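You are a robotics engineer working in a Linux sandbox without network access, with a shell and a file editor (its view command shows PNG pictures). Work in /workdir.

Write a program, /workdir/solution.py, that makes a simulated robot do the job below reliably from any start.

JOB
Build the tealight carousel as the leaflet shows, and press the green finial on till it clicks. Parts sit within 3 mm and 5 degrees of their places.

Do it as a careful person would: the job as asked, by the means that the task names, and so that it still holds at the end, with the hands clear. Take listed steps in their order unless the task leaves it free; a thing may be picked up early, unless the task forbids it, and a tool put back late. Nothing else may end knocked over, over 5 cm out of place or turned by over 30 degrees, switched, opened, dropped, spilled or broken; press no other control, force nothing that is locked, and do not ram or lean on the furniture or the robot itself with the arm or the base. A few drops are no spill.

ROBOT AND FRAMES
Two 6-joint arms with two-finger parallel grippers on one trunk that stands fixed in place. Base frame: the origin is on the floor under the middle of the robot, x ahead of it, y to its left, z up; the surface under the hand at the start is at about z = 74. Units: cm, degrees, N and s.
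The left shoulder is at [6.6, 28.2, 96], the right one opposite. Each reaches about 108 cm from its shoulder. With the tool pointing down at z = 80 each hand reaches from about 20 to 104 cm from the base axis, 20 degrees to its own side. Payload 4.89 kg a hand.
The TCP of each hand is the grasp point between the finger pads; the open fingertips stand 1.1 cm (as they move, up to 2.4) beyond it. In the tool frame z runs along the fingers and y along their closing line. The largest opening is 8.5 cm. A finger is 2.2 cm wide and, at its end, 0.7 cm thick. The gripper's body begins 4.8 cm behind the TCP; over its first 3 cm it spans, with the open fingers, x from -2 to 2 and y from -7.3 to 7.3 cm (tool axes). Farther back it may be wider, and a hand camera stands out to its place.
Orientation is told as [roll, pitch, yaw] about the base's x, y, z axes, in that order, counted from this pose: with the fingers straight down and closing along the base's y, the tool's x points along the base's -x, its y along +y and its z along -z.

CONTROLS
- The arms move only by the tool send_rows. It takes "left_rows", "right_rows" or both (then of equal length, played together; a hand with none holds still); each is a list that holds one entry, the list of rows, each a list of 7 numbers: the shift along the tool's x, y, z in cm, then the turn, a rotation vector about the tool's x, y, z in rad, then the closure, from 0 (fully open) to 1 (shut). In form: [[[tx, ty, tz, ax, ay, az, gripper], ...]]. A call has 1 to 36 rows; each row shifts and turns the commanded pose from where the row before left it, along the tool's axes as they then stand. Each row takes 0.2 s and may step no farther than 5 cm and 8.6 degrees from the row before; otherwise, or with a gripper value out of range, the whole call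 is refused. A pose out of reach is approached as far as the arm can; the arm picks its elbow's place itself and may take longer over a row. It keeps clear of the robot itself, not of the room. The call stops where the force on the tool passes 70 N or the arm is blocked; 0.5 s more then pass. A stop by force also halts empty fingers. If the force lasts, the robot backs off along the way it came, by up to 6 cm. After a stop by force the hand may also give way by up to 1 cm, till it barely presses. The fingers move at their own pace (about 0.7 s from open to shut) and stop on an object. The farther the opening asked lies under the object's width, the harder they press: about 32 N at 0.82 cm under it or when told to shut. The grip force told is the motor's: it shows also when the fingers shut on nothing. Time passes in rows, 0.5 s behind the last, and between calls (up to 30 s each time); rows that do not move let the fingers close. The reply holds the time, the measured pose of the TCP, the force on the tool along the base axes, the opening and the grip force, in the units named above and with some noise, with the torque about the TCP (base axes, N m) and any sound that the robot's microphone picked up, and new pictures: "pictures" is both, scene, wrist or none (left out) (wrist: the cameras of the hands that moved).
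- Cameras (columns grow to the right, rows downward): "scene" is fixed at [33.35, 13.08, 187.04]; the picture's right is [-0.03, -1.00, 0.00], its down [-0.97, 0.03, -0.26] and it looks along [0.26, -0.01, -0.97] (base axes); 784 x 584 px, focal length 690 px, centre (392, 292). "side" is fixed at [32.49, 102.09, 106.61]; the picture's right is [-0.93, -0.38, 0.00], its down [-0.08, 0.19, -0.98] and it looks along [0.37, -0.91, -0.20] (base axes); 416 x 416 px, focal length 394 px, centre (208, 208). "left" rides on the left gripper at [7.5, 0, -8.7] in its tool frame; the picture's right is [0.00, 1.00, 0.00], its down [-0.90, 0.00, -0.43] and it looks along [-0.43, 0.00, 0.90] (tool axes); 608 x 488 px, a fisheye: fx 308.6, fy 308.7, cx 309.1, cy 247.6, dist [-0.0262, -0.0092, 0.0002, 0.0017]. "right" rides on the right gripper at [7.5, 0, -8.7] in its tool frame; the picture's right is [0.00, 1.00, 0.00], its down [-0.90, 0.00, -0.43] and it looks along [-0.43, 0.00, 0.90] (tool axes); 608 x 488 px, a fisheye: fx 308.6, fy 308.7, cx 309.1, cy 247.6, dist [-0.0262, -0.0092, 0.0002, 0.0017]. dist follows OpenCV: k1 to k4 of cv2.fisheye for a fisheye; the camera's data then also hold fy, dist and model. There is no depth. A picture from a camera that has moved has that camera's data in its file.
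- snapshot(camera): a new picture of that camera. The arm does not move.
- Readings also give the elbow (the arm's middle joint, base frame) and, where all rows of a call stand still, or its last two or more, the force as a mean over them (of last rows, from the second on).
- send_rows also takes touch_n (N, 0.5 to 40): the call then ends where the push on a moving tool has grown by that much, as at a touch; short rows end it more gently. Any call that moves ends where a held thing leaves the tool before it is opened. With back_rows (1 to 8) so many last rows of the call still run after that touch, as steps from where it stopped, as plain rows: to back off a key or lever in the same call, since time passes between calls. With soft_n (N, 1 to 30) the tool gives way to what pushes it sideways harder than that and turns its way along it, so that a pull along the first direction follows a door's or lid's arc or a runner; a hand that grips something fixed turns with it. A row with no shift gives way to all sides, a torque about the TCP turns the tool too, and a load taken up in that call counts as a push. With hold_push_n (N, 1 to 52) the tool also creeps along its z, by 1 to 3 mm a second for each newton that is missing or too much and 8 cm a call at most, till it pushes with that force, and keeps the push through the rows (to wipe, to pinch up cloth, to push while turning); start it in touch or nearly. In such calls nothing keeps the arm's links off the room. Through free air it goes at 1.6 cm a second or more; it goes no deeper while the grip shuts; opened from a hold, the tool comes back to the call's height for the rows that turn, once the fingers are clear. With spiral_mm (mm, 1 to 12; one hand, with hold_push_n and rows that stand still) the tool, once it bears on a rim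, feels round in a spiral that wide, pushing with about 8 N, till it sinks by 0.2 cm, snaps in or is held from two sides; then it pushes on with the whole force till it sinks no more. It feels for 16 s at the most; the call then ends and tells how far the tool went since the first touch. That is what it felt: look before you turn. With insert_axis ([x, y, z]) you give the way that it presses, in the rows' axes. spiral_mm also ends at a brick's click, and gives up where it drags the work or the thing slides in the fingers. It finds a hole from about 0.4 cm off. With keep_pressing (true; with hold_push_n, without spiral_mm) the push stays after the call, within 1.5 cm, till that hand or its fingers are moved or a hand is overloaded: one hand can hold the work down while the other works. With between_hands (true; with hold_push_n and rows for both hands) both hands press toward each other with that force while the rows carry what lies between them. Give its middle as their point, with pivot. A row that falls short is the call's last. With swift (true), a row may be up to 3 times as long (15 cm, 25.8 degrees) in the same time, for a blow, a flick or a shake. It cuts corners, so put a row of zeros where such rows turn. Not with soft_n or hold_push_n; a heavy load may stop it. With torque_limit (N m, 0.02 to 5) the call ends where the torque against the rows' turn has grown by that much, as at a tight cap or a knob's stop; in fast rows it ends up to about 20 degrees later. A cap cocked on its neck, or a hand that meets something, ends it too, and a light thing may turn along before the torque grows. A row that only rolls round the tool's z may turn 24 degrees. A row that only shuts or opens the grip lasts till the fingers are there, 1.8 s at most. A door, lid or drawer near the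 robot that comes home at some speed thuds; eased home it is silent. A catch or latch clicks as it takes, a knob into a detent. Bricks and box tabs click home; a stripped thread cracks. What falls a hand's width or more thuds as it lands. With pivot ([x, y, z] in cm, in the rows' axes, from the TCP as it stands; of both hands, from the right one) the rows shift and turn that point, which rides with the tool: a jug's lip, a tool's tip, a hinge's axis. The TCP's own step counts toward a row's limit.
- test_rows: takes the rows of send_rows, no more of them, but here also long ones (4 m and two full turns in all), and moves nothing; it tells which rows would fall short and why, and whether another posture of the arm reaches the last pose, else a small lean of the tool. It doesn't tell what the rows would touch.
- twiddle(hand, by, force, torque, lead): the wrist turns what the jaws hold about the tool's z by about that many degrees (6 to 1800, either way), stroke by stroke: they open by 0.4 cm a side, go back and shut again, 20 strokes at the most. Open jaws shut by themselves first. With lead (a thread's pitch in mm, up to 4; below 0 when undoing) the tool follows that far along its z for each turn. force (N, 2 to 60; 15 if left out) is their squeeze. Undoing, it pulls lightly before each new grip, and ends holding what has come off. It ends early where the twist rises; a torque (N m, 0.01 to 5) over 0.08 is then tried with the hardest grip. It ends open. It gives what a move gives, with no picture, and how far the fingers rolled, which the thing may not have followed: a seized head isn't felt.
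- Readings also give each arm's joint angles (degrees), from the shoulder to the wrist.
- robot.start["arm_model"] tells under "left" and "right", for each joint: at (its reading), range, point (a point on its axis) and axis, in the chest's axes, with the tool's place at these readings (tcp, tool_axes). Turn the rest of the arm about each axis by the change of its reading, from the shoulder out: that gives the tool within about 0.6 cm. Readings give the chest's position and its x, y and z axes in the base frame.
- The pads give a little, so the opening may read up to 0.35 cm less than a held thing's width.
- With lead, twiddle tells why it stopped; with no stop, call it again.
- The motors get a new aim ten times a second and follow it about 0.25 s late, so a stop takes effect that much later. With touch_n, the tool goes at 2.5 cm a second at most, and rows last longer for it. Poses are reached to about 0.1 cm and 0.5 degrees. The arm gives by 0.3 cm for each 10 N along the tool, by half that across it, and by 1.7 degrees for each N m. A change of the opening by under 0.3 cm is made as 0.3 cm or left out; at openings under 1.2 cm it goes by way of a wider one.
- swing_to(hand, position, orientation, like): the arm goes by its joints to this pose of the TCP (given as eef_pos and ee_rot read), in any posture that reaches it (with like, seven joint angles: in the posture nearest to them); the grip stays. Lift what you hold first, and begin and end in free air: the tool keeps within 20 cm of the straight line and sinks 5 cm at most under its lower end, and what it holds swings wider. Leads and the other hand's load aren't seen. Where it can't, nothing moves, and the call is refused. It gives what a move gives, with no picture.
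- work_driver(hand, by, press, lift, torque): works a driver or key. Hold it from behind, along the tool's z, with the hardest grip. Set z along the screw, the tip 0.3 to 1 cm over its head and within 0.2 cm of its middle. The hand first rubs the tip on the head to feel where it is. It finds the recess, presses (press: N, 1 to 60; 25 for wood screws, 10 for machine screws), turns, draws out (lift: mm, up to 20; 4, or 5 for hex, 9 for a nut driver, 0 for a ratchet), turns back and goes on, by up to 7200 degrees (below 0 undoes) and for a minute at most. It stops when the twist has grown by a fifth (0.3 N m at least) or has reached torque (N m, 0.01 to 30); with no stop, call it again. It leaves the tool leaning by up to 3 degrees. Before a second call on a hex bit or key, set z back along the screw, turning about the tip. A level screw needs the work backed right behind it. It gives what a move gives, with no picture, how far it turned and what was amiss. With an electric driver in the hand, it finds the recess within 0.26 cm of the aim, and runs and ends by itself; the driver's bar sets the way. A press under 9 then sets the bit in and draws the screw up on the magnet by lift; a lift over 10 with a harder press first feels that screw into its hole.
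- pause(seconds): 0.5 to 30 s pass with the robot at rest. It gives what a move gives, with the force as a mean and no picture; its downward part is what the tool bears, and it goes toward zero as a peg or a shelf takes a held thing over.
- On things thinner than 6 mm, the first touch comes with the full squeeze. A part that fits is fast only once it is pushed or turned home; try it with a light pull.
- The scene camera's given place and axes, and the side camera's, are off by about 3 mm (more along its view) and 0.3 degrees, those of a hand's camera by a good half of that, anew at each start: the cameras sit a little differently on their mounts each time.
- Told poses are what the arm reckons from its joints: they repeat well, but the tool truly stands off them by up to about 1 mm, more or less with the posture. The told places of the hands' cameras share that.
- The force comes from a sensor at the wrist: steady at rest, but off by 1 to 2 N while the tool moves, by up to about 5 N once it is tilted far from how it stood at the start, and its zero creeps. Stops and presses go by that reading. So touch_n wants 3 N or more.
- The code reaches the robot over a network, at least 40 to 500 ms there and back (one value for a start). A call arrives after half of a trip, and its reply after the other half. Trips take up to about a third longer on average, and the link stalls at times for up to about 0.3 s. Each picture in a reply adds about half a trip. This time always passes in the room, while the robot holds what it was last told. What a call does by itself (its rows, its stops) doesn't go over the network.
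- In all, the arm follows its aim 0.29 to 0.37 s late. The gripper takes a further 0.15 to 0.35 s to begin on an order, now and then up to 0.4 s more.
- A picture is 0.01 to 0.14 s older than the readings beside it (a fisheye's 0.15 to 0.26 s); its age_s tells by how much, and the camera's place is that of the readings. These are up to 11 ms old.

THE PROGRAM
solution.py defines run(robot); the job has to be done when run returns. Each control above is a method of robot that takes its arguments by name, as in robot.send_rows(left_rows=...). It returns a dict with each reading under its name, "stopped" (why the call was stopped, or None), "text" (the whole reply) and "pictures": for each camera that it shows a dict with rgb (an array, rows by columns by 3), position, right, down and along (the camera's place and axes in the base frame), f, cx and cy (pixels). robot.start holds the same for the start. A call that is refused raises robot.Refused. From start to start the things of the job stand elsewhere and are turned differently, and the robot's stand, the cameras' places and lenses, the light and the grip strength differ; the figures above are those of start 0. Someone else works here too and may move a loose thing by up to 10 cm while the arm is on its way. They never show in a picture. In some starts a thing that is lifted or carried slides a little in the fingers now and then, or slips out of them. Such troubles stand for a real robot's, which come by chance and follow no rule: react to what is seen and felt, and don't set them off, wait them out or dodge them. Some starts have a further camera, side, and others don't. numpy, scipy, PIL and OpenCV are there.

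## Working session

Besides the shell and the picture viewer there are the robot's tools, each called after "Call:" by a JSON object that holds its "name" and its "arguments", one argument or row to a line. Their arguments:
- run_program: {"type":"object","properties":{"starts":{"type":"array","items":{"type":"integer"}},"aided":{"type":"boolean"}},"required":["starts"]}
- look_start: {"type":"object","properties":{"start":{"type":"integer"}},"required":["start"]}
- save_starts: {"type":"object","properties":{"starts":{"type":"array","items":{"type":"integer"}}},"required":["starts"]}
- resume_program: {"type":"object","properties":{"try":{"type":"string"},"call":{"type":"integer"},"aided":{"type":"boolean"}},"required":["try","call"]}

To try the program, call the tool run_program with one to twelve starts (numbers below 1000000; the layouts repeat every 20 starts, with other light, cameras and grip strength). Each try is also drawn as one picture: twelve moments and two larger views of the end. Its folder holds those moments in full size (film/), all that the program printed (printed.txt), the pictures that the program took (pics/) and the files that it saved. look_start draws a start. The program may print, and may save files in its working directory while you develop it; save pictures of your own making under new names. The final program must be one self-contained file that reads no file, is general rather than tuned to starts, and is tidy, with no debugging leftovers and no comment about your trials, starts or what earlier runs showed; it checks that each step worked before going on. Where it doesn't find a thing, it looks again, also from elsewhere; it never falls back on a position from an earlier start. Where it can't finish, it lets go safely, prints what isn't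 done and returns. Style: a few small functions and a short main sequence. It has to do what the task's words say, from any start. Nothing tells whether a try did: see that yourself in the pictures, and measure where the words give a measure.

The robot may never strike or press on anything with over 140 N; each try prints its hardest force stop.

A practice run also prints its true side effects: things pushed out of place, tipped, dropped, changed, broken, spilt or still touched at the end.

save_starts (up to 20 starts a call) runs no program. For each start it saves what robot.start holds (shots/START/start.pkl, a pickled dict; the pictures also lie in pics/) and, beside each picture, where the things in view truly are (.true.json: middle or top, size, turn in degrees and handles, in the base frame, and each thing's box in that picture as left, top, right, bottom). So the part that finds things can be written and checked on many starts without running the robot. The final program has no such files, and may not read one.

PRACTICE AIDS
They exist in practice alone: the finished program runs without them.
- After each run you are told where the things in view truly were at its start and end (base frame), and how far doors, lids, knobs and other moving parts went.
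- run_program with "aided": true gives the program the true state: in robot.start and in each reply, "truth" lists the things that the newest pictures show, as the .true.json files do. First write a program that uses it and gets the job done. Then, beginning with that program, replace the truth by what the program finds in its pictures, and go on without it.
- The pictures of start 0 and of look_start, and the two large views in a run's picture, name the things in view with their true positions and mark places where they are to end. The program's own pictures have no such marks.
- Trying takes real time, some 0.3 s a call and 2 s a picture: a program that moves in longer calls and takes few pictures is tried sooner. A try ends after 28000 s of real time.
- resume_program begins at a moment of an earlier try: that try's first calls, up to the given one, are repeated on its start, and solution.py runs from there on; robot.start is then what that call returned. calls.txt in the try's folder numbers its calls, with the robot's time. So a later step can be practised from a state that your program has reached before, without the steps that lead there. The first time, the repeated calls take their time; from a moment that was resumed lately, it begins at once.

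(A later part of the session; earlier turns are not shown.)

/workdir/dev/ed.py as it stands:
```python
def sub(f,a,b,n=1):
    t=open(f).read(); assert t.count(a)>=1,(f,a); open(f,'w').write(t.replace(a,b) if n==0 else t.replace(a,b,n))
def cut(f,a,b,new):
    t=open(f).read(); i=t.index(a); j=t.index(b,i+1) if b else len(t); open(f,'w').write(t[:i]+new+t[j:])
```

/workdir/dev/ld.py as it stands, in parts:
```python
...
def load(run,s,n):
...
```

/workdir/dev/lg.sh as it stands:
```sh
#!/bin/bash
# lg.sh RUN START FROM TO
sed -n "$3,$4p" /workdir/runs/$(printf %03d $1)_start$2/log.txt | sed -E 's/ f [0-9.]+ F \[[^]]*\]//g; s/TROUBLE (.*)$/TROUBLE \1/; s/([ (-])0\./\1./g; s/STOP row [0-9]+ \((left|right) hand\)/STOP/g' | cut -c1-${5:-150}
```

Call:
{"name": "run_program", "arguments": {
  "starts": [33,36,37,38,39,40,41,42,43,205,259,265]
}}

```text
start 33: the program ran to its end; ended at 1268 s after 552 calls; force stops 0; side effects: none; picture: runs/024_start33/film.png
truly, at the start (base frame, cm): carousel base middle [65.0, 11.2, 76.0], turned -91.0 degrees; tealight middle [64.3, 48.6, 75.1], turned -71.0 degrees; tealight middle [56.1, 35.5, 75.1], turned -155.0 degrees; tealight middle [80.3, -2.0, 75.1], turned -123.0 degrees; tealight middle [36.6, 25.0, 75.1], turned -7.0 degrees; green mast middle [71.7, 31.7, 80.3], turned 93.0 degrees; brass spindle middle [62.3, 28.3, 77.5], turned 64.0 degrees; red hub middle [42.9, 17.3, 75.3], turned -21.0 degrees; wooden vane middle [53.7, -14.8, 75.1], turned -123.0 degrees; wooden vane middle [50.1, 1.1, 75.1], turned 77.0 degrees; wooden vane middle [74.3, -14.1, 75.1], turned 82.0 degrees; wooden vane middle [43.0, -25.4, 75.1], turned -139.0 degrees; wooden vane middle [70.5, -34.2, 75.1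], turned -114.0 degrees; wooden vane middle [40.0, -7.1, 75.1], turned 157.0 degrees; green finial middle [69.5, -10.0, 74.9], turned 149.0 degrees; vane holder middle [62.2, -19.5, 75.4], turned -90.0 degrees
truly, at the end (base frame, cm): carousel base middle [65.0, 11.2, 76.0], turned -91.0 degrees; tealight middle [60.2, 6.6, 76.9], turned -113.0 degrees; tealight middle [60.4, 16.0, 76.9], turned 178.0 degrees; tealight middle [69.6, 6.5, 76.9], turned -119.0 degrees; tealight middle [69.8, 15.8, 76.9], turned -10.0 degrees; green mast middle [65.0, 11.2, 81.5], turned 73.0 degrees; brass spindle middle [65.0, 11.2, 89.0], turned 48.0 degrees; red hub middle [65.0, 11.2, 90.0], turned -29.0 degrees; wooden vane middle [70.5, 14.5, 91.0], turned 31.0 degrees; wooden vane middle [65.1, 4.7, 91.0], turned -89.0 degrees; wooden vane middle [70.6, 8.1, 91.0], turned -29.0 degrees; wooden vane middle [64.8, 17.6, 91.0], turned 91.0 degrees; wooden vane middle [59.3, 14.3, 91.0], turned 151.0 degrees; wooden vane middle [59.5, 7.8, 91.0], turned -149.0 degrees; green finial middle [65.0, 11.2, 93.1], turned -91.0 degrees; pink tablet middle [31.9, -57.0, 79.0], turned -90.0 degrees
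The carousel is built, and the finial has clicked on.

start 36: the program ran to its end; ended at 1136 s after 575 calls; force stops 0; side effects: none; picture: runs/024_start36/film.png
truly, at the start (base frame, cm): carousel base middle [72.9, 3.5, 76.0], turned -90.0 degrees; tealight middle [63.2, 37.1, 75.1], turned 42.0 degrees; tealight middle [56.3, 19.7, 75.1], turned -161.0 degrees; tealight middle [71.6, 38.6, 75.1], turned -27.0 degrees; tealight middle [68.9, 18.8, 75.1], turned 150.0 degrees; green mast middle [77.9, 29.3, 80.3], turned 87.0 degrees; brass spindle middle [85.1, 18.5, 77.5], turned -148.0 degrees; red hub middle [52.2, -18.8, 75.3], turned 65.0 degrees; wooden vane middle [54.4, -0.2, 75.1], turned -42.0 degrees; wooden vane middle [79.8, -13.2, 75.1], turned 31.0 degrees; wooden vane middle [57.9, -32.5, 75.1], turned -8.0 degrees; wooden vane middle [88.1, -11.4, 75.1], turned 65.0 degrees; wooden vane middle [58.2, -10.4, 75.1], turned -12.0 degrees; wooden vane middle [87.5, -35.4, 75.1], turned 95.0 degrees; green finial middle [87.5, -0.9, 74.9], turned 52.0 degrees; vane holder middle [72.2, -24.5, 75.4], turned -90.0 degrees
truly, at the end (base frame, cm): carousel base middle [72.9, 3.5, 76.0], turned -90.0 degrees; tealight middle [77.6, -1.1, 76.9], turned 15.0 degrees; tealight middle [77.6, 8.2, 76.9], turned -162.0 degrees; tealight middle [68.2, -1.2, 76.9], turned -53.0 degrees; tealight middle [68.2, 8.2, 76.9], turned 148.0 degrees; green mast middle [72.9, 3.5, 81.5], turned 66.0 degrees; brass spindle middle [72.9, 3.5, 89.0], turned -157.0 degrees; red hub middle [72.9, 3.5, 90.0], turned 90.0 degrees; wooden vane middle [67.3, 6.7, 91.0], turned 150.0 degrees; wooden vane middle [78.5, 0.3, 91.0], turned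 -30.0 degrees; wooden vane middle [72.9, -3.0, 91.0], turned -90.0 degrees; wooden vane middle [72.9, 9.9, 91.0], turned 90.0 degrees; wooden vane middle [78.5, 6.7, 91.0], turned 30.0 degrees; wooden vane middle [67.3, 0.2, 91.0], turned -150.0 degrees; green finial middle [72.9, 3.5, 93.1], turned -93.0 degrees; pink tablet middle [41.9, -62.0, 79.0], turned -90.0 degrees
The carousel is built, and the finial has clicked on.

start 37: the program ran to its end; ended at 1252 s after 576 calls; force stops 0; side effects: none; picture: runs/024_start37/film.png
truly, at the start (base frame, cm): carousel base middle [62.7, 10.7, 76.0], turned -89.0 degrees; tealight middle [72.7, 39.3, 75.1], turned 110.0 degrees; tealight middle [53.5, 27.9, 75.1], turned -138.0 degrees; tealight middle [39.0, 18.7, 75.1], turned 171.0 degrees; tealight middle [63.3, 44.8, 75.1], turned -126.0 degrees; green mast middle [61.3, 32.3, 80.3], turned 87.0 degrees; brass spindle middle [48.9, 22.5, 77.5], turned 18.0 degrees; red hub middle [43.6, 6.8, 75.3], turned -61.0 degrees; wooden vane middle [43.7, -28.0, 75.1], turned -142.0 degrees; wooden vane middle [45.6, -16.3, 75.1], turned 152.0 degrees; wooden vane middle [78.2, -30.8, 75.1], turned -51.0 degrees; wooden vane middle [67.1, -41.7, 75.1], turned 170.0 degrees; wooden vane middle [74.3, -17.5, 75.1], turned -114.0 degrees; wooden vane middle [56.2, -14.1, 75.1], turned 78.0 degrees; green finial middle [45.7, -4.3, 74.9], turned -178.0 degrees; mast holder middle [61.1, 29.6, 75.3], turned -93.0 degrees
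truly, at the end (base frame, cm): carousel base middle [62.7, 10.7, 76.0], turned -89.0 degrees; tealight middle [67.5, 6.1, 76.9], turned 73.0 degrees; tealight middle [67.3, 15.5, 76.9], turned -150.0 degrees; tealight middle [57.9, 15.3, 76.9], turned 167.0 degrees; tealight middle [58.2, 6.0, 76.9], turned -168.0 degrees; green mast middle [62.7, 10.7, 81.5], turned 68.0 degrees; brass spindle middle [62.7, 10.8, 89.0], turned 10.0 degrees; red hub middle [62.8, 10.8, 90.0], turned -29.0 degrees; wooden vane middle [57.2, 7.5, 91.0], turned -149.0 degrees; wooden vane middle [68.4, 7.6, 91.0], turned -29.0 degrees; wooden vane middle [62.7, 17.2, 91.0], turned 91.0 degrees; wooden vane middle [57.1, 13.9, 91.0], turned 151.0 degrees; wooden vane middle [62.8, 4.3, 91.0], turned -89.0 degrees; wooden vane middle [68.3, 14.0, 91.0], turned 31.0 degrees; green finial middle [62.7, 10.8, 93.1], turned 81.0 degrees; pink tablet middle [31.9, -57.0, 79.0], turned -90.0 degrees
Trouble: the hub is not where it was.
Trouble: the finial slipped out of the left hand.
The carousel is built, and the finial has clicked on.

start 38: the program ran to its end; ended at 1189 s after 561 calls; force stops 0; side effects: none; picture: runs/024_start38/film.png
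truly, at the start (base frame, cm): carousel base middle [69.7, 8.2, 76.0], turned -88.0 degrees; tealight middle [40.1, 26.6, 75.1], turned -137.0 degrees; tealight middle [48.5, 28.8, 75.1], turned -79.0 degrees; tealight middle [63.4, 30.5, 75.1], turned 100.0 degrees; tealight middle [59.6, 23.0, 75.1], turned -90.0 degrees; green mast middle [74.9, 36.6, 80.3], turned 78.0 degrees; brass spindle middle [76.5, 21.0, 77.5], turned 68.0 degrees; red hub middle [49.6, 0.4, 75.3], turned 57.0 degrees; wooden vane middle [44.2, 11.9, 75.1], turned 137.0 degrees; wooden vane middle [56.9, -9.2, 75.1], turned 85.0 degrees; wooden vane middle [80.6, -9.8, 75.1], turned 89.0 degrees; wooden vane middle [82.2, -22.4, 75.1], turned -29.0 degrees; wooden vane middle [41.9, -16.0, 75.1], turned -105.0 degrees; wooden vane middle [56.2, -23.9, 75.1], turned -74.0 degrees; green finial middle [84.9, -41.5, 74.9], turned 112.0 degrees; vane holder middle [67.2, -19.5, 75.4], turned -90.0 degrees
truly, at the end (base frame, cm): carousel base middle [69.7, 8.2, 76.0], turned -88.0 degrees; tealight middle [65.2, 3.4, 76.9], turned -147.0 degrees; tealight middle [74.5, 3.7, 76.9], turned -108.0 degrees; tealight middle [74.2, 13.1, 76.9], turned 90.0 degrees; tealight middle [64.8, 12.7, 76.9], turned -102.0 degrees; green mast middle [69.7, 8.2, 81.5], turned 53.0 degrees; brass spindle middle [69.7, 8.2, 89.0], turned 55.0 degrees; red hub middle [69.7, 8.2, 90.0], turned 62.0 degrees; wooden vane middle [66.3, 13.7, 91.0], turned 122.0 degrees; wooden vane middle [73.1, 2.7, 91.0], turned -58.0 degrees; wooden vane middle [76.1, 8.4, 91.0], turned 2.0 degrees; wooden vane middle [66.7, 2.5, 91.0], turned -118.0 degrees; wooden vane middle [63.3, 8.0, 91.0], turned -178.0 degrees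; wooden vane middle [72.8, 13.9, 91.0], turned 62.0 degrees; green finial middle [69.7, 8.2, 93.1], turned -73.0 degrees; pink tablet middle [36.9, -57.0, 79.0], turned -90.0 degrees
The carousel is built, and the finial has clicked on.

start 39: the program ran to its end; ended at 1105 s after 555 calls; force stops 0; side effects: none; picture: runs/024_start39/film.png
truly, at the start (base frame, cm): carousel base middle [62.9, 8.5, 76.0], turned -90.0 degrees; tealight middle [60.9, 30.9, 75.1], turned -18.0 degrees; tealight middle [58.1, 23.1, 75.1], turned -152.0 degrees; tealight middle [45.9, 16.2, 75.1], turned -26.0 degrees; tealight middle [52.6, 35.1, 75.1], turned -132.0 degrees; green mast middle [70.0, 29.2, 80.3], turned 86.0 degrees; brass spindle middle [47.5, 22.9, 77.5], turned 165.0 degrees; red hub middle [75.7, -39.3, 75.3], turned -174.0 degrees; wooden vane middle [44.3, 6.6, 75.1], turned 75.0 degrees; wooden vane middle [36.6, -14.2, 75.1], turned -44.0 degrees; wooden vane middle [51.3, -9.3, 75.1], turned -15.0 degrees; wooden vane middle [81.2, -1.3, 75.1], turned -34.0 degrees; wooden vane middle [81.2, -25.5, 75.1], turned -55.0 degrees; wooden vane middle [49.0, -22.4, 75.1], turned 111.0 degrees; green finial middle [48.2, -5.2, 74.9], turned 165.0 degrees; vane holder middle [62.2, -19.5, 75.4], turned -90.0 degrees
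truly, at the end (base frame, cm): carousel base middle [62.9, 8.5, 76.0], turned -90.0 degrees; tealight middle [58.3, 3.8, 76.9], turned -49.0 degrees; tealight middle [58.2, 13.1, 76.9], turned -168.0 degrees; tealight middle [67.6, 13.2, 76.9], turned -28.0 degrees; tealight middle [67.6, 3.9, 76.9], turned -163.0 degrees; green mast middle [62.9, 8.5, 81.5], turned 59.0 degrees; brass spindle middle [62.9, 8.5, 89.0], turned 148.0 degrees; red hub middle [62.9, 8.5, 90.0], turned -120.0 degrees; wooden vane middle [59.7, 3.0, 91.0], turned -120.0 degrees; wooden vane middle [59.8, 14.1, 91.0], turned 120.0 degrees; wooden vane middle [69.4, 8.5, 91.0], turned 0.0 degrees; wooden vane middle [66.1, 2.9, 91.0], turned -60.0 degrees; wooden vane middle [56.5, 8.6, 91.0], turned 180.0 degrees; wooden vane middle [66.2, 14.1, 91.0], turned 60.0 degrees; green finial middle [62.9, 8.5, 93.1], turned -90.0 degrees; pink tablet middle [31.9, -57.0, 79.0], turned -90.0 degrees
Trouble: the hub is not where it was.
The carousel is built, and the finial has clicked on.

start 40: the program ran to its end; ended at 1213 s after 586 calls; force stops 0; side effects: none; picture: runs/024_start40/film.png
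truly, at the start (base frame, cm): carousel base middle [63.8, 7.8, 76.0], turned -86.0 degrees; tealight middle [40.6, 22.2, 75.1], turned -24.0 degrees; tealight middle [68.1, 24.7, 75.1], turned 98.0 degrees; tealight middle [80.8, 14.9, 75.1], turned 24.0 degrees; tealight middle [47.6, 10.2, 75.1], turned 122.0 degrees; green mast middle [59.7, 36.8, 80.3], turned 74.0 degrees; brass spindle middle [60.2, 23.4, 77.5], turned -126.0 degrees; red hub middle [37.9, 13.5, 75.3], turned -176.0 degrees; wooden vane middle [55.9, -9.3, 75.1], turned 3.0 degrees; wooden vane middle [83.3, -6.9, 75.1], turned -20.0 degrees; wooden vane middle [84.3, -19.7, 75.1], turned -119.0 degrees; wooden vane middle [35.5, -2.3, 75.1], turned -13.0 degrees; wooden vane middle [46.1, -20.5, 75.1], turned -114.0 degrees; wooden vane middle [48.6, -32.6, 75.1], turned 111.0 degrees; green finial middle [52.1, -17.1, 74.9], turned -34.0 degrees; mast holder middle [58.9, 34.1, 75.3], turned -106.0 degrees
truly, at the end (base frame, cm): carousel base middle [63.8, 7.8, 76.0], turned -86.0 degrees; tealight middle [58.7, 12.1, 76.9], turned -34.0 degrees; tealight middle [68.2, 12.8, 76.9], turned 86.0 degrees; tealight middle [68.7, 3.4, 76.9], turned 15.0 degrees; tealight middle [59.4, 2.8, 76.9], turned 114.0 degrees; green mast middle [63.8, 7.8, 81.5], turned 57.0 degrees; brass spindle middle [63.8, 7.8, 89.0], turned -140.0 degrees; red hub middle [63.8, 7.8, 90.0], turned -178.0 degrees; wooden vane middle [57.4, 7.5, 91.0], turned -178.0 degrees; wooden vane middle [67.2, 2.3, 91.0], turned -58.0 degrees; wooden vane middle [70.2, 8.0, 91.0], turned 2.0 degrees; wooden vane middle [60.4, 13.2, 91.0], turned 122.0 degrees; wooden vane middle [60.8, 2.1, 91.0], turned -118.0 degrees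; wooden vane middle [66.8, 13.5, 91.0], turned 62.0 degrees; green finial middle [63.8, 7.8, 93.1], turned -71.0 degrees; pink tablet middle [31.9, -57.0, 79.0], turned -90.0 degrees
Trouble: the vane slipped out of the right hand.
The carousel is built, and the finial has clicked on.

start 41: the program ran to its end; ended at 1080 s after 539 calls; force stops 0; side effects: none; picture: runs/024_start41/film.png
truly, at the start (base frame, cm): carousel base middle [84.0, -1.9, 76.0], turned 9.0 degrees; tealight middle [62.7, 9.1, 75.1], turned 62.0 degrees; tealight middle [67.1, 40.1, 75.1], turned 164.0 degrees; tealight middle [52.2, 18.9, 75.1], turned -83.0 degrees; tealight middle [64.7, 28.4, 75.1], turned -17.0 degrees; green mast middle [73.0, 23.7, 80.3], turned 94.0 degrees; brass spindle middle [68.1, 5.0, 77.5], turned 107.0 degrees; red hub middle [66.8, -1.5, 75.3], turned -85.0 degrees; wooden vane middle [73.4, -40.1, 75.1], turned -109.0 degrees; wooden vane middle [73.0, -17.6, 76.5], turned 0.0 degrees; wooden vane middle [47.1, 2.1, 75.1], turned 5.0 degrees; wooden vane middle [55.0, -32.8, 75.1], turned -110.0 degrees; wooden vane middle [55.3, -11.6, 75.1], turned 90.0 degrees; wooden vane middle [77.1, -26.3, 75.1], turned 170.0 degrees; green finial middle [84.7, -35.0, 74.9], turned 52.0 degrees; vane holder middle [67.2, -24.5, 75.4], turned -90.0 degrees
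truly, at the end (base frame, cm): carousel base middle [84.0, -1.9, 76.0], turned 9.0 degrees; tealight middle [78.7, 2.0, 76.9], turned 68.0 degrees; tealight middle [89.4, -5.9, 76.9], turned -144.0 degrees; tealight middle [80.2, -7.2, 76.9], turned -160.0 degrees; tealight middle [88.0, 3.4, 76.9], turned -16.0 degrees; green mast middle [84.0, -1.9, 81.5], turned -51.0 degrees; brass spindle middle [84.0, -1.9, 89.0], turned 59.0 degrees; red hub middle [84.0, -1.9, 90.0], turned -82.0 degrees; wooden vane middle [79.0, -5.9, 91.0], turned -142.0 degrees; wooden vane middle [78.0, 0.4, 91.0], turned 158.0 degrees; wooden vane middle [89.1, 2.1, 91.0], turned 38.0 degrees; wooden vane middle [85.0, -8.3, 91.0], turned -82.0 degrees; wooden vane middle [83.1, 4.4, 91.0], turned 98.0 degrees; wooden vane middle [90.0, -4.3, 91.0], turned -22.0 degrees; green finial middle [84.0, -1.9, 93.1], turned 143.0 degrees; pink tablet middle [36.9, -62.0, 79.0], turned -90.0 degrees
The carousel is built, and the finial has clicked on.

start 42: the program ran to its end; ended at 1215 s after 564 calls; force stops 0; side effects: none; picture: runs/024_start42/film.png
truly, at the start (base frame, cm): carousel base middle [49.5, 5.5, 76.0], turned -8.0 degrees; tealight middle [66.5, 30.5, 75.1], turned -3.0 degrees; tealight middle [72.1, 40.5, 75.1], turned 14.0 degrees; tealight middle [56.0, 28.4, 75.1], turned 145.0 degrees; tealight middle [68.5, 7.3, 75.1], turned -13.0 degrees; green mast middle [66.0, 22.8, 80.3], turned 108.0 degrees; brass spindle middle [78.5, 0.3, 77.5], turned -114.0 degrees; red hub middle [91.3, -15.1, 75.3], turned 136.0 degrees; wooden vane middle [86.7, -25.1, 75.1], turned -19.0 degrees; wooden vane middle [53.8, -20.1, 75.1], turned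 -35.0 degrees; wooden vane middle [80.7, 12.0, 75.1], turned 94.0 degrees; wooden vane middle [72.6, -18.7, 76.5], turned 4.0 degrees; wooden vane middle [90.8, -2.1, 75.1], turned -52.0 degrees; wooden vane middle [55.6, -34.7, 75.1], turned -61.0 degrees; green finial middle [34.9, -0.5, 74.9], turned -177.0 degrees; vane holder middle [66.7, -16.8, 75.4], turned -86.0 degrees
truly, at the end (base frame, cm): carousel base middle [49.4, 5.5, 76.0], turned -8.0 degrees; tealight middle [53.4, 0.2, 76.9], turned -28.0 degrees; tealight middle [44.1, 1.5, 76.9], turned -24.0 degrees; tealight middle [45.5, 10.7, 76.9], turned 118.0 degrees; tealight middle [54.7, 9.4, 76.9], turned -21.0 degrees; green mast middle [49.4, 5.5, 81.5], turned 92.0 degrees; brass spindle middle [49.4, 5.5, 89.0], turned -117.0 degrees; red hub middle [49.4, 5.5, 90.0], turned 171.0 degrees; wooden vane middle [47.2, 11.5, 91.0], turned 111.0 degrees; wooden vane middle [51.7, -0.5, 91.0], turned -69.0 degrees; wooden vane middle [43.1, 6.5, 91.0], turned 171.0 degrees; wooden vane middle [55.8, 4.5, 91.0], turned -9.0 degrees; wooden vane middle [45.4, 0.5, 91.0], turned -129.0 degrees; wooden vane middle [53.5, 10.5, 91.0], turned 51.0 degrees; green finial middle [49.4, 5.5, 93.1], turned -110.0 degrees; pink tablet middle [36.9, -57.0, 79.0], turned -90.0 degrees
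The carousel is built, and the finial has clicked on.

start 43: the program ran to its end; ended at 1159 s after 553 calls; force stops 0; side effects: none; picture: runs/024_start43/film.png
truly, at the start (base frame, cm): carousel base middle [71.5, 13.0, 76.0], turned -95.0 degrees; tealight middle [63.0, 45.1, 75.1], turned -126.0 degrees; tealight middle [58.1, 37.3, 75.1], turned -110.0 degrees; tealight middle [71.2, 49.6, 75.1], turned 177.0 degrees; tealight middle [45.0, 45.8, 75.1], turned 133.0 degrees; green mast middle [67.2, 34.3, 80.3], turned 92.0 degrees; brass spindle middle [56.9, 18.9, 77.5], turned -99.0 degrees; red hub middle [53.6, -14.3, 75.3], turned 46.0 degrees; wooden vane middle [79.2, -4.5, 75.1], turned -76.0 degrees; wooden vane middle [65.8, -28.7, 76.3], turned -25.0 degrees; wooden vane middle [81.8, -34.3, 75.1], turned 78.0 degrees; wooden vane middle [88.6, -8.5, 75.1], turned 23.0 degrees; wooden vane middle [48.9, 4.0, 75.1], turned 72.0 degrees; wooden vane middle [61.9, -6.6, 75.1], turned -107.0 degrees; green finial middle [55.7, 26.4, 74.9], turned -34.0 degrees; vane holder middle [67.2, -14.5, 75.4], turned -90.0 degrees
truly, at the end (base frame, cm): carousel base middle [71.5, 13.0, 76.0], turned -95.0 degrees; tealight middle [76.6, 17.3, 76.9], turned -147.0 degrees; tealight middle [67.3, 18.1, 76.9], turned -132.0 degrees; tealight middle [66.4, 8.8, 76.9], turned 155.0 degrees; tealight middle [75.7, 7.9, 76.9], turned 98.0 degrees; green mast middle [71.5, 13.0, 81.5], turned 81.0 degrees; brass spindle middle [71.5, 13.0, 89.0], turned -99.0 degrees; red hub middle [71.6, 13.0, 90.0], turned 85.0 degrees; wooden vane middle [71.0, 6.6, 91.0], turned -95.0 degrees; wooden vane middle [72.1, 19.4, 91.0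], turned 85.0 degrees; wooden vane middle [66.3, 16.7, 91.0], turned 145.0 degrees; wooden vane middle [77.4, 15.7, 91.0], turned 25.0 degrees; wooden vane middle [65.7, 10.3, 91.0], turned -155.0 degrees; wooden vane middle [76.9, 9.3, 91.0], turned -35.0 degrees; green finial middle [71.5, 13.0, 93.1], turned 144.0 degrees; pink tablet middle [36.9, -52.0, 79.0], turned -90.0 degrees
Trouble: the tealight slipped out of the left hand.
The carousel is built, and the finial has clicked on.

start 205: the program ran to its end; ended at 1314 s after 564 calls; force stops 0; side effects: none; picture: runs/024_start205/film.png
truly, at the start (base frame, cm): carousel base middle [66.3, 2.5, 76.0], turned -93.0 degrees; tealight middle [55.8, 25.6, 75.1], turned -104.0 degrees; tealight middle [73.0, 27.3, 75.1], turned 41.0 degrees; tealight middle [49.4, 20.1, 75.1], turned 69.0 degrees; tealight middle [42.1, 33.2, 75.1], turned -153.0 degrees; green mast middle [65.8, 29.2, 80.3], turned 92.0 degrees; brass spindle middle [88.0, 5.8, 77.5], turned -123.0 degrees; red hub middle [88.8, -0.7, 75.3], turned -164.0 degrees; wooden vane middle [46.8, 11.0, 75.1], turned 137.0 degrees; wooden vane middle [47.6, 0.0, 75.1], turned 141.0 degrees; wooden vane middle [82.6, -43.0, 75.1], turned -17.0 degrees; wooden vane middle [40.6, -11.5, 75.1], turned -142.0 degrees; wooden vane middle [55.8, -19.6, 75.1], turned 55.0 degrees; wooden vane middle [87.8, -19.3, 75.1], turned 58.0 degrees; green finial middle [76.1, -11.9, 74.9], turned 157.0 degrees; vane holder middle [67.2, -24.5, 75.4], turned -90.0 degrees
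truly, at the end (base frame, cm): carousel base middle [66.3, 2.5, 76.0], turned -93.0 degrees; tealight middle [61.8, 7.4, 76.9], turned -127.0 degrees; tealight middle [61.4, -1.9, 76.9], turned 9.0 degrees; tealight middle [71.3, 7.0, 76.9], turned 65.0 degrees; tealight middle [70.7, -2.3, 76.9], turned 175.0 degrees; green mast middle [66.3, 2.5, 81.5], turned 62.0 degrees; brass spindle middle [66.3, 2.5, 89.0], turned -125.0 degrees; red hub middle [66.3, 2.5, 90.0], turned -152.0 degrees; wooden vane middle [71.8, -0.9, 91.0], turned -32.0 degrees; wooden vane middle [66.1, -3.9, 91.0], turned -92.0 degrees; wooden vane middle [60.8, 5.9, 91.0], turned 148.0 degrees; wooden vane middle [71.9, 5.6, 91.0], turned 28.0 degrees; wooden vane middle [60.6, -0.5, 91.0], turned -152.0 degrees; wooden vane middle [66.5, 9.0, 91.0], turned 88.0 degrees; green finial middle [66.3, 2.5, 93.1], turned 157.0 degrees; pink tablet middle [36.9, -62.0, 79.0], turned -90.0 degrees
The carousel is built, and the finial has clicked on.

start 259: the program ran to its end; ended at 1277 s after 563 calls; force stops 0; side effects: none; picture: runs/024_start259/film.png
truly, at the start (base frame, cm): carousel base middle [62.9, 8.5, 76.0], turned -90.0 degrees; tealight middle [60.9, 30.9, 75.1], turned -18.0 degrees; tealight middle [58.1, 23.1, 75.1], turned -152.0 degrees; tealight middle [45.9, 16.2, 75.1], turned -26.0 degrees; tealight middle [52.6, 35.1, 75.1], turned -132.0 degrees; green mast middle [70.0, 29.2, 80.3], turned 86.0 degrees; brass spindle middle [47.5, 22.9, 77.5], turned 165.0 degrees; red hub middle [75.7, -39.3, 75.3], turned -174.0 degrees; wooden vane middle [44.3, 6.6, 75.1], turned 75.0 degrees; wooden vane middle [36.6, -14.2, 75.1], turned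 -44.0 degrees; wooden vane middle [51.3, -9.3, 75.1], turned -15.0 degrees; wooden vane middle [81.2, -1.3, 75.1], turned -34.0 degrees; wooden vane middle [81.2, -25.5, 75.1], turned -55.0 degrees; wooden vane middle [49.0, -22.4, 75.1], turned 111.0 degrees; green finial middle [48.2, -5.2, 74.9], turned 165.0 degrees; mast holder middle [69.9, 26.4, 75.3], turned -94.0 degrees
truly, at the end (base frame, cm): carousel base middle [62.9, 8.5, 76.0], turned -90.0 degrees; tealight middle [67.5, 3.9, 76.9], turned -27.0 degrees; tealight middle [67.5, 13.2, 76.9], turned -156.0 degrees; tealight middle [58.3, 13.2, 76.9], turned -27.0 degrees; tealight middle [58.3, 3.9, 76.9], turned -160.0 degrees; green mast middle [62.9, 8.5, 81.5], turned 71.0 degrees; brass spindle middle [62.9, 8.5, 89.0], turned 149.0 degrees; red hub middle [62.9, 8.5, 90.0], turned -121.0 degrees; wooden vane middle [59.6, 3.0, 91.0], turned -121.0 degrees; wooden vane middle [59.8, 14.1, 91.0], turned 119.0 degrees; wooden vane middle [69.4, 8.4, 91.0], turned -1.0 degrees; wooden vane middle [66.1, 2.9, 91.0], turned -61.0 degrees; wooden vane middle [56.5, 8.6, 91.0], turned 179.0 degrees; wooden vane middle [66.2, 14.0, 91.0], turned 59.0 degrees; green finial middle [62.9, 8.5, 93.1], turned -74.0 degrees; pink tablet middle [31.9, -57.0, 79.0], turned -90.0 degrees
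Trouble: the tealight is not where it was.
The carousel is built, and the finial has clicked on.

start 265: the program ran to its end; ended at 1098 s after 564 calls; force stops 0; side effects: none; picture: runs/024_start265/film.png
truly, at the start (base frame, cm): carousel base middle [66.3, 2.5, 76.0], turned -93.0 degrees; tealight middle [55.8, 25.6, 75.1], turned -104.0 degrees; tealight middle [73.0, 27.3, 75.1], turned 41.0 degrees; tealight middle [49.4, 20.1, 75.1], turned 69.0 degrees; tealight middle [42.1, 33.2, 75.1], turned -153.0 degrees; green mast middle [65.8, 29.2, 80.3], turned 92.0 degrees; brass spindle middle [88.0, 5.8, 77.5], turned -123.0 degrees; red hub middle [88.8, -0.7, 75.3], turned -164.0 degrees; wooden vane middle [46.8, 11.0, 75.1], turned 137.0 degrees; wooden vane middle [47.6, 0.0, 75.1], turned 141.0 degrees; wooden vane middle [82.6, -43.0, 75.1], turned -17.0 degrees; wooden vane middle [40.6, -11.5, 75.1], turned -142.0 degrees; wooden vane middle [55.8, -19.6, 75.1], turned 55.0 degrees; wooden vane middle [87.8, -19.3, 75.1], turned 58.0 degrees; green finial middle [76.1, -11.9, 74.9], turned 157.0 degrees; mast holder middle [65.9, 26.4, 75.3], turned -88.0 degrees
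truly, at the end (base frame, cm): carousel base middle [66.3, 2.5, 76.0], turned -93.0 degrees; tealight middle [61.9, 7.4, 76.9], turned -104.0 degrees; tealight middle [71.1, 6.9, 76.9], turned 24.0 degrees; tealight middle [61.4, -1.9, 76.9], turned 52.0 degrees; tealight middle [70.8, -2.3, 76.9], turned 175.0 degrees; green mast middle [66.3, 2.5, 81.5], turned 62.0 degrees; brass spindle middle [66.3, 2.5, 89.0], turned -129.0 degrees; red hub middle [66.3, 2.5, 90.0], turned -153.0 degrees; wooden vane middle [71.8, -1.0, 91.0], turned -33.0 degrees; wooden vane middle [66.0, -3.9, 91.0], turned -93.0 degrees; wooden vane middle [60.9, 6.0, 91.0], turned 147.0 degrees; wooden vane middle [60.6, -0.4, 91.0], turned -153.0 degrees; wooden vane middle [72.1, 5.5, 91.0], turned 27.0 degrees; wooden vane middle [66.7, 9.0, 91.0], turned 87.0 degrees; green finial middle [66.3, 2.5, 93.1], turned 154.0 degrees; pink tablet middle [36.9, -62.0, 79.0], turned -90.0 degrees
Trouble: the tealight is not where it was.
The carousel is built, and the finial has clicked on.
```

```bash
cd /workdir/dev; python st.py 24; for s in 37 39 259 265; do echo == $s; n=$(grep -n "not where" ../runs/024_start$s/log.txt | head -1 | cut -d: -f1); ./lg.sh 24 $s $((n-4)) $((n+7)) 120; done; grep -c noview ../runs/024*/log.txt | grep -v ":0"
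```

```text
tealight 48 stop -0.10 -0.01 0.15 seated 0.00 0.00 0.00 SHORT ['38#43:0.26']
mast 12 stop 0.03 0.09 0.13 seated -0.00 0.00 -0.00 SHORT ['40#69:1.94']
spindle 12 stop 0.03 0.10 0.18 seated 0.00 0.00 0.00 SHORT []
hub 12 stop -0.02 0.01 0.08 seated 0.00 0.00 0.00 SHORT []
vane 72 stop -0.14 -0.03 0.09 seated 0.00 0.00 0.00 SHORT []
finial 12 stop -0.02 0.03 0.07 seated 0.00 0.00 0.00 SHORT []
slid tealight 38#47(.83 -.05 .14 -5.7)
slid vane 41#145(.81 -.01 .02 4.2)
held finial .84 | held hub .95 | held mast .76 | held spindle .83 | held tealight .78 | held vane .84 | locate base .92 | locate finial .95 | locate hub .92 | locate mast .74 | locate spindle .92 | locate tealight .89 -.06@259#58 | locate vane .91 | measure base .90 | measure finial .93 | measure hub .96 .14@39#89 .18@37#89 | measure mast .82 | measure spindle .88 | measure tealight .91 .00@259#38 .00@265#8 | measure vane .90 | side base .85 | side hub .95 | side mast .85 | side spindle .96 | tumbled tealight .82 | tumbled vane .88
== 37
86 install hub 0 t=376.3
87 locate hub .91 (43.54 6.81 74.00) yaw 59.3 tilt .2
88 pick .8 left w 5.8 final True tilt 0 in-part 0 at [44.  7. 74.]
89 measure hub .18 (41.86 8.50 74.00) yaw -2.7 tilt .2 d [-1.68  1.68  .  ]
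90 TROUBLE left t=386.3 gap 7.2 at [44.  7. 81.] right t=362.3 gap 8.53 at [ 33. -58. 106.] the hub is not where it was 
91 measure base .87 (62.68 10.80 74.00) yaw .8 tilt .3 d [-.04  .03  .02]
92 measure tealight .98 (58.16 6.04 75.78) yaw -44.9 tilt 1.3 d [ .06  .03 -.  ]
93 measure tealight .95 (67.30 15.56 75.84) yaw -12.9 tilt .3 d [ .04 -.01  .01]
94 measure tealight .73 (67.47 6.18 75.82) yaw -30.7 tilt .6 d [0.03 .03 .  ]
95 measure tealight .98 (57.90 15.42 75.79) yaw -.8 tilt .7 d [0.06 .04 .  ]
96 measure spindle .81 (62.70 10.78 85.54) yaw 1.3 tilt .4 d [ .11 -.   -.  ]
97 install hub 0 t=391.8
== 39
86 install hub 0 t=348.2
87 locate hub .93 (75.62 -39.26 74.01) yaw 5.9 tilt .1
88 pick .8 right w 5.8 final True tilt 0 in-part 0 at [ 76. -39.  74.]
89 measure hub .14 (73.56 -39.65 74.01) yaw .1 tilt .2 d [-2.06 -.39  .  ]
90 TROUBLE left t=354.4 gap 2.47 at [ 33.  58. 106.] right t=363.9 gap 7.23 at [ 76. -39.  81.] the hub is not where it 
91 measure base .85 (62.88 8.48 74.05) yaw .1 tilt .0 d [-.04 -.03 -.03]
92 measure tealight .93 (67.55 13.17 75.86) yaw 3.1 tilt .6 d [ .02 -.06  .01]
93 measure tealight .83 (67.57 3.87 75.86) yaw -28.5 tilt .9 d [ .02 -.04  .01]
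94 measure tealight .97 (58.21 13.06 75.86) yaw -12.9 tilt .6 d [ .03 -.06  .  ]
95 measure tealight .97 (58.25 3.78 75.85) yaw -29.4 tilt .8 d [ .   -.02 -.01]
96 measure spindle .93 (62.89 8.49 85.55) yaw -16.6 tilt .2 d [ .01 -.02 -.  ]
97 install hub 0 t=370.2
== 259
35 locate tealight .91 (60.81 30.76 74.12) yaw 1.1 tilt 1.2
36 wick (array([0.2]), np.float64(1.0))
37 pick .8 left w 3.8 final True tilt 1 in-part 0 at [61. 31. 74.]
38 measure tealight .00 (60.81 30.76 74.12) yaw 1.1 tilt 1.2 d [0. . .]
39 TROUBLE left t=160.7 gap 5.23 at [61. 31. 82.] right t=128.7 gap 8.52 at [ 33. -58. 106.] the tealight is not where i
40 measure base .85 (62.81 8.46 73.98) yaw -.1 tilt .4 d [-.06  .08 -.03]
41 measure tealight .87 (67.46 13.06 75.79) yaw 2.2 tilt 2.2 d [ .01 -.02  .02]
42 measure tealight .97 (58.21 13.11 75.76) yaw -1.4 tilt 1.2 d [ .04 -.06  .03]
43 install tealight 2 t=167.4
44 locate tealight .89 (52.56 35.01 74.04) yaw -.7 tilt .8
45 wick (array([0.22]), np.float64(1.0))
46 pick 1.0 left w 3.8 final True tilt 1 in-part 0 at [53. 35. 74.]
== 265
5 locate tealight .84 (49.37 20.14 74.08) yaw 5.1 tilt .7
6 wick (array([0.19]), np.float64(1.0))
7 pick .8 left w 3.8 final True tilt 1 in-part 0 at [49. 20. 74.]
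8 measure tealight .00 (49.37 20.14 74.08) yaw 5.1 tilt .7 d [0. . .]
9 TROUBLE left t=32.0 gap 5.24 at [49. 20. 82.] right t=8.8 gap 8.51 at [ 33. -58. 106.] the tealight is not where it wa
10 install tealight 0 t=32.0
11 locate tealight .88 (55.72 25.58 74.08) yaw -1.7 tilt 1.0
12 wick (array([0.2]), np.float64(1.0))
13 pick .9 left w 3.8 final True tilt 1 in-part 0 at [56. 26. 74.]
14 measure tealight .82 (55.77 25.58 74.07) yaw -2.4 tilt .9 d [ .05 -.   -.01]
15 taken left t=45.1 gap 3.75 err -.08 .04 -.08 | .0 -.3 .1
16 measure base .91 (66.30 2.49 73.97) yaw 87.4 tilt .1 d [ .02 -.04 -.02]
../runs/024_start43/log.txt:1
```

```bash
cd /workdir/runs; ls | sed 's/_start.*//' | uniq -c | tr '\n' ' '; echo; cat 01[1-58]_*/printed.txt 024_*/printed.txt | grep Trouble | sort | uniq -c | sort -rn; cd ../dev; ./lg.sh 24 40 62 78 140;  ./lg.sh 24 38 37 50 140; grep -B3 -A5 noview ../runs/024_start43/log.txt | cut -c1-170
```

```text
      1 002       1 003       1 004       1 005       1 006       1 007       3 008       6 009       6 010       1 011       6 012       9 013       6 014       4 015       6 016       6 017      12 018      12 024 
     18 Trouble: the right hand has no free way.
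     12 Trouble: the tealight slipped out of the left hand.
      9 Trouble: the tealight is not where it was.
      9 Trouble: the tealight cannot be reached.
      9 Trouble: the base is not where it was.
      8 Trouble: no loose spindle is in sight.
      7 Trouble: the vane slipped out of the right hand.
      5 Trouble: no good grip on the tealight.
      4 Trouble: the tealight does not sit right.
      4 Trouble: the left hand did not get hold of the tealight.
      3 Trouble: the finial slipped out of the right hand.
      2 Trouble: the vane slipped out of the left hand.
      2 Trouble: the vane does not sit right.
      2 Trouble: the spindle slipped out of the left hand.
      2 Trouble: the mast is not where it was.
      2 Trouble: the left hand has no free way.
      2 Trouble: the hub is not where it was.
      2 Trouble: the finial slipped out of the left hand.
      2 Trouble: the finial is not where it was.
      1 Trouble: the vane is not where it was.
      1 Trouble: the hub slipped out of the right hand.
      1 Trouble: the hub slipped out of the left hand.
      1 Trouble: the finial cannot be reached.
      1 Trouble: forced drop vane.
      1 Trouble: forced drop tealight.
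      1 Trouble: forced drop spindle.
      1 Trouble: forced drop mast.
      1 Trouble: forced drop hub.
62 pick .2 left w 2.2 final True tilt 0 in-part 0 at [60. 37. 75.]
63 measure mast .80 (59.65 36.67 74.60) yaw -9.7 tilt .4 d [ .04 -.02 -.  ]
64 taken left t=252.4 gap 2.19 err -.02 -.05 .08 | .4 -.1 -.2
65 measure base .92 (63.74 7.80 74.01) yaw 93.6 tilt .2 d [-.02  .04 -.01]
66 measure base .92 (63.73 7.79 74.03) yaw 93.5 tilt .2 d [-.   -.    .03]
67 side base .77 (63.76 7.83 73.96) yaw 93.5 tilt .2 d [ .03  .03 -.07]
68 held mast .74 d .05 -.01 -.14 | -.2 .3 -.1
69 in left t=285.4 gap 2.19 STOP: touch   .05 .01 1.94 | .1 -.4 -.1
70 measure base .92 (63.72 7.81 74.02) yaw 93.5 tilt .2 d [-.01  .02 -.01]
71 measure base .93 (63.75 7.79 74.02) yaw 93.4 tilt .2 d [ .03 -.02 -.  ]
72 side base .86 (63.70 7.76 74.01) yaw 93.4 tilt .2 d [-.05 -.03 -.01]
73 held mast .76 d .06 .04 -.09 | .4 -.3 .0
74 in left t=320.1 gap 2.19 STOP: touch   .09 .02 .13 | .0 -.2 .3
75 measure mast .73 (63.66 7.58 75.74) yaw -22.5 tilt .9 d [-.05 -.15 -.08]
76 seated .01 -.23 -.00 | -.8 .1 4.1
77 install spindle 0 t=325.5
78 locate spindle .96 (60.19 23.41 74.00) yaw .0 tilt .2
37 taken left t=144.6 gap 3.77 err -.02 .00 -.03 | .3 -.1 .1
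38 measure base .92 (69.66 8.18 74.02) yaw 2.0 tilt .2 d [-.04  .02  .01]
39 measure base .89 (69.67 8.19 74.01) yaw 2.0 tilt .2 d [ .  . -.]
40 side base .89 (69.73 8.14 74.05) yaw 2.0 tilt .2 d [ .07 -.05  .04]
41 held tealight .64 d .04 .03 .02 | -.6 1.6 .0
42 wick [0.28 .2 ] 1.0
43 in left t=177.1 gap 3.77 STOP: touch   -.03 .06 .26 | .0 -.3 -.1
44 measure base .89 (69.68 8.20 73.99) yaw 1.9 tilt .1 d [ .01  .01 -.03]
45 measure base .87 (69.69 8.19 74.00) yaw 1.9 tilt .1 d [ .02 -.01  .01]
46 side base .88 (69.71 8.14 74.07) yaw 1.9 tilt .1 d [ .01 -.04  .08]
47 held tealight .83 d -.05 -.03 .14 | .4 -5.7 .0
48 wick [0.31 .43] 1.0
49 in left t=220.7 gap 3.77 STOP: touch a  .04 -.06 -.05 | .1 .1 .0
50 measure tealight .94 (74.52 3.65 75.95) yaw -30.9 tilt 1.4 d [ .01 -.01  .14]
49 taken left t=194.7 gap 3.72 f 8.3 F [0.1, -0.9, 0.7] err 0.02 -0.08 -0.02 | -0.1 -0.2 -0.4
50 measure base 0.94 (71.38 12.97 73.93) yaw 84.9 tilt 0.1 d [-0.04  0.01  0.02]
51 measure base 0.91 (71.40 12.96 73.95) yaw 84.9 tilt 0.1 d [ 0.02 -0.01  0.02]
52 noview left t=206.6 gap 3.72 f 8.7 F [-0.4, -0.5, -0.5] right t=134.9 gap 8.52 f 0.0 F [0.1, 0.2, 0.9]  
53 held tealight 0.87 d -0.06 0.00 0.13 | 0.2 0.1 0.0
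54 wick [0.29] 1.0
55 in left t=219.2 gap 3.72 f 8.5 F [-0.3, 0.1, 0.5] STOP row 3 (left hand): touch a  -0.02 0.01 -0.02 | 0.1 0.1 0.2
56 measure tealight 0.95 (66.30 8.76 75.81) yaw -19.0 tilt 1.0 d [-0.04  0.04  0.06]
57 seated -0.04 0.01 0.00 | -0.8 -0.5 1.2
```

```bash
cd /workdir/runs; grep -l "mast is not where" */printed.txt; grep -l "base is not where" */printed.txt | tr '\n' ' '; for f in $(grep -l "mast is not where" */log.txt); do echo $f; grep -B3 -A8 "mast is not where" $f | cut -c1-130; done
```

```text
012_start12/printed.txt
012_start7/printed.txt
012_start6/printed.txt 012_start12/log.txt
53 locate mast 0.69 (69.93 32.30 73.99) yaw 15.0 tilt 1.5
54 pick 0.3 left w 2.2 final True tilt 1 in-part 0 at [70. 32. 74.]
55 measure mast 0.36 (69.87 32.05 73.99) yaw 13.8 tilt 0.8 d [ 0.02 -0.17  0.  ]
56 TROUBLE left t=248.8 gap 3.6 f 0.1 F [0.4, -0.2, -0.6] at [70. 32. 89.] right t=229.1 gap 8.52 f 0.1 F [-0.2, 0.8, -0.4] at [ 3
57 measure base 0.89 (61.71 8.49 74.06) yaw 14.6 tilt 0.2 d [-0.03  0.01  0.  ]
58 measure tealight 0.86 (67.38 5.14 76.06) yaw -32.3 tilt 3.3 d [ 0.01 -0.03  0.13]
59 measure tealight 0.91 (65.03 14.23 76.15) yaw -14.5 tilt 2.4 d [-0.01 -0.09  0.19]
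60 measure tealight 0.97 (55.98 11.79 75.93) yaw -18.2 tilt 0.7 d [-0.01 -0.04  0.  ]
61 measure tealight 0.98 (58.38 2.78 76.00) yaw -30.8 tilt 1.7 d [ 0.01  0.01 -0.01]
62 install mast 0 t=253.5
63 locate mast 0.76 (69.59 32.22 74.00) yaw -2.7 tilt 0.4
64 pick 0.4 left w 2.2 final True tilt 0 in-part 0 at [70. 32. 74.]
012_start7/log.txt
63 tumbled mast 0.71 (76.42 28.24 73.88) yaw -45.2 tilt 1.8
64 pick 0.3 left w 2.2 final True tilt 2 in-part 0 at [76. 28. 74.]
65 measure mast 0.41 (76.32 28.19 73.87) yaw -44.2 tilt 1.5 d [-0.06 -0.03 -0.01]
66 TROUBLE left t=251.4 gap 3.55 f 0.1 F [-1.1, -0.6, 0.0] at [76. 28. 89.] right t=228.8 gap 8.51 f 0.0 F [0.2, -0.2, -0.3] at [ 
67 measure base 0.93 (60.01 10.64 73.99) yaw 8.6 tilt 0.1 d [ 0.02  0.04 -0.02]
68 measure tealight 0.87 (65.31 6.74 75.85) yaw -7.1 tilt 3.0 d [ 0.01 -0.   -0.06]
69 measure tealight 0.98 (56.18 5.30 75.90) yaw -17.9 tilt 1.1 d [ 0.05  0.02 -0.05]
70 measure tealight 0.91 (63.91 15.97 75.92) yaw -18.5 tilt 2.4 d [-0.    0.02 -0.06]
71 measure tealight 0.97 (54.70 14.55 75.74) yaw -7.0 tilt 0.8 d [-0.01  0.05 -0.11]
72 install mast 0 t=255.4
73 locate mast 0.70 (76.43 27.84 74.01) yaw 0.0 tilt 0.1
74 pick 0.6 left w 2.2 final True tilt 0 in-part 0 at [76. 28. 74.]
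```

```bash
cd /workdir/dev; cat > t34.py <<'E'
import pickle,numpy as np,cv2
R=[]
for s in range(200,300):
    d=pickle.load(open(f'../shots/{s}/start.pkl','rb')); row=[]
    for c in ('scene','left','right'):
        im=d['pictures'][c]['rgb'].astype(np.float32); b=im.max(2); plain=(im.min(2)>.72*b)&(b>np.percentile(b,60)); w=np.median(im[plain],0)
        g=im.mean(2); noise=np.median(np.abs(g-cv2.blur(g,(3,3)))[plain]); 
        sharp=np.percentile(np.abs(cv2.Laplacian(g,cv2.CV_32F)),99.5)/np.percentile(np.abs(cv2.Laplacian(cv2.GaussianBlur(g,(0,0),1.5),cv2.CV_32F)),99.5)
        row.append([w.mean(),w[0]/w[2],2*w[1]/(w[0]+w[2]),noise,sharp])
    R.append(row)
R=np.array(R)
for j,n in enumerate(['bright','r/b','g','noise','sharp']):
    for name,v in (('scene',R[:,0,j]),('left',R[:,1,j]),('right',R[:,2,j])):
        o=np.argsort(v); print(n,name,'low',[(200+int(i),round(float(v[i]),2)) for i in o[:2]],'high',[(200+int(i),round(float(v[i]),2)) for i in o[-2:]])
E
python t34.py
```

```text
bright scene low [(278, 144.67), (272, 147.67)] high [(200, 228.33), (267, 233.33)]
bright left low [(261, 152.0), (289, 162.67)] high [(297, 244.33), (275, nan)]
bright right low [(213, 136.33), (219, 150.67)] high [(290, 233.67), (240, 242.33)]
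r/b scene low [(226, 0.79), (274, 0.8)] high [(294, 0.98), (248, 0.98)]
r/b left low [(219, 0.78), (201, 0.78)] high [(287, 1.01), (275, nan)]
r/b right low [(216, 0.78), (272, 0.78)] high [(252, 0.95), (254, 1.01)]
g scene low [(274, 0.96), (290, 0.98)] high [(267, 1.02), (226, 1.02)]
g left low [(279, 0.98), (227, 0.98)] high [(254, 1.02), (275, nan)]
g right low [(215, 0.96), (236, 0.98)] high [(286, 1.03), (233, 1.03)]
noise scene low [(235, 0.37), (281, 0.37)] high [(269, 1.52), (283, 1.63)]
noise left low [(258, 0.33), (278, 0.33)] high [(295, 1.26), (275, nan)]
noise right low [(272, 0.33), (264, 0.33)] high [(278, 1.15), (270, 1.19)]
sharp scene low [(207, 6.39), (231, 6.4)] high [(268, 17.05), (288, 18.18)]
sharp left low [(226, 2.74), (265, 2.79)] high [(287, 9.44), (266, 9.61)]
sharp right low [(261, 2.63), (202, 2.65)] high [(285, 9.86), (225, 10.15)]
numpy/_core/fromnumeric.py:3860: RuntimeWarning: Mean of empty slice.
  return _methods._mean(a, axis=axis, dtype=dtype,
numpy/_core/_methods.py:136: RuntimeWarning: invalid value encountered in divide
  ret = um.true_divide(
numpy/_core/_methods.py:144: RuntimeWarning: invalid value encountered in divide
  ret = ret.dtype.type(ret / rcount)
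```

```bash
cd /workdir; python -c "
import cv2,numpy as np
a=[cv2.resize(cv2.imread(f'shots/{s}/pics/000_{c}.png'),(456,366)) for s,c in ((275,'left'),(297,'left'),(240,'right'),(213,'right'),(226,'left'),(261,'right'))]
cv2.imwrite('v/m.png',np.vstack([np.hstack(a[:3]),np.hstack(a[3:])]))"
```

```text
(no output)
```

View /workdir/v/m.png

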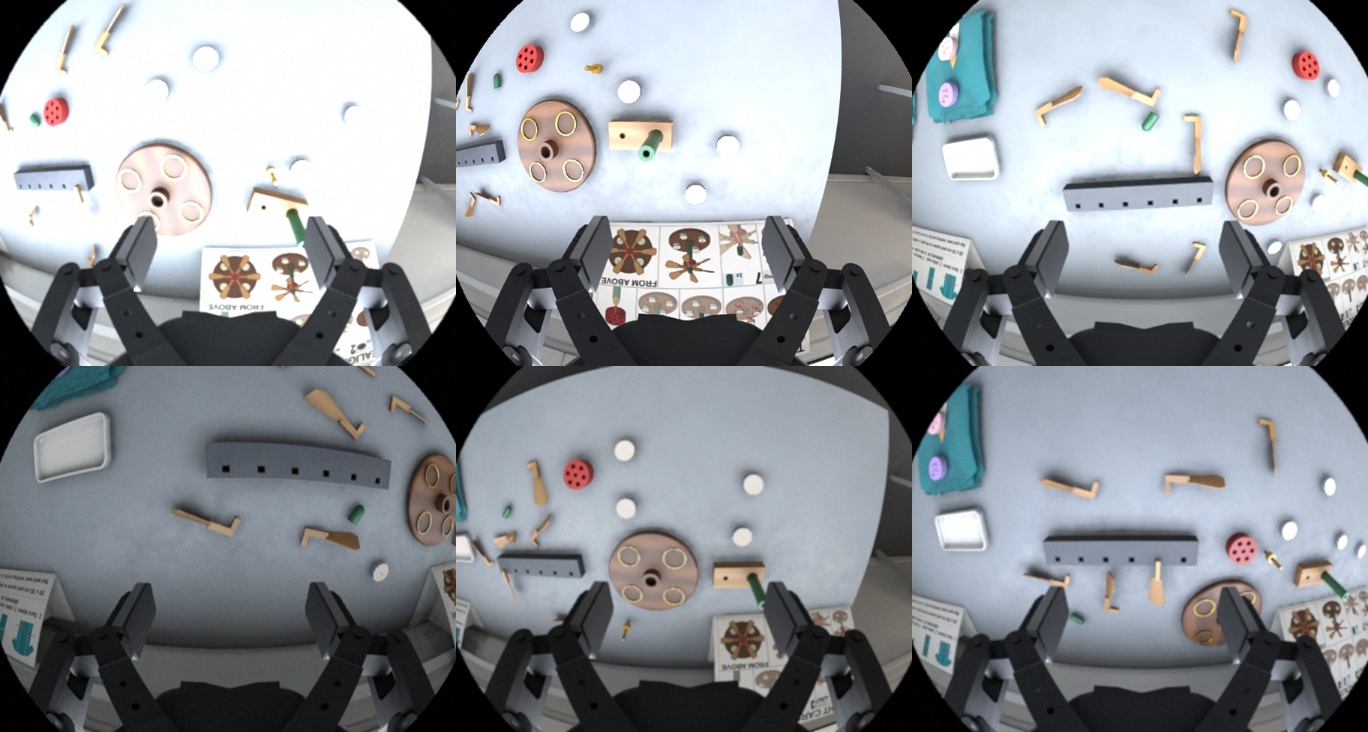

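```bash
cd /workdir/dev; python -c "
from ed import *
sub('p4_vision.py','(brightness > np.percentile(brightness, 60))','(brightness >= np.percentile(brightness, 60))')"
```

```text
(no output)
```

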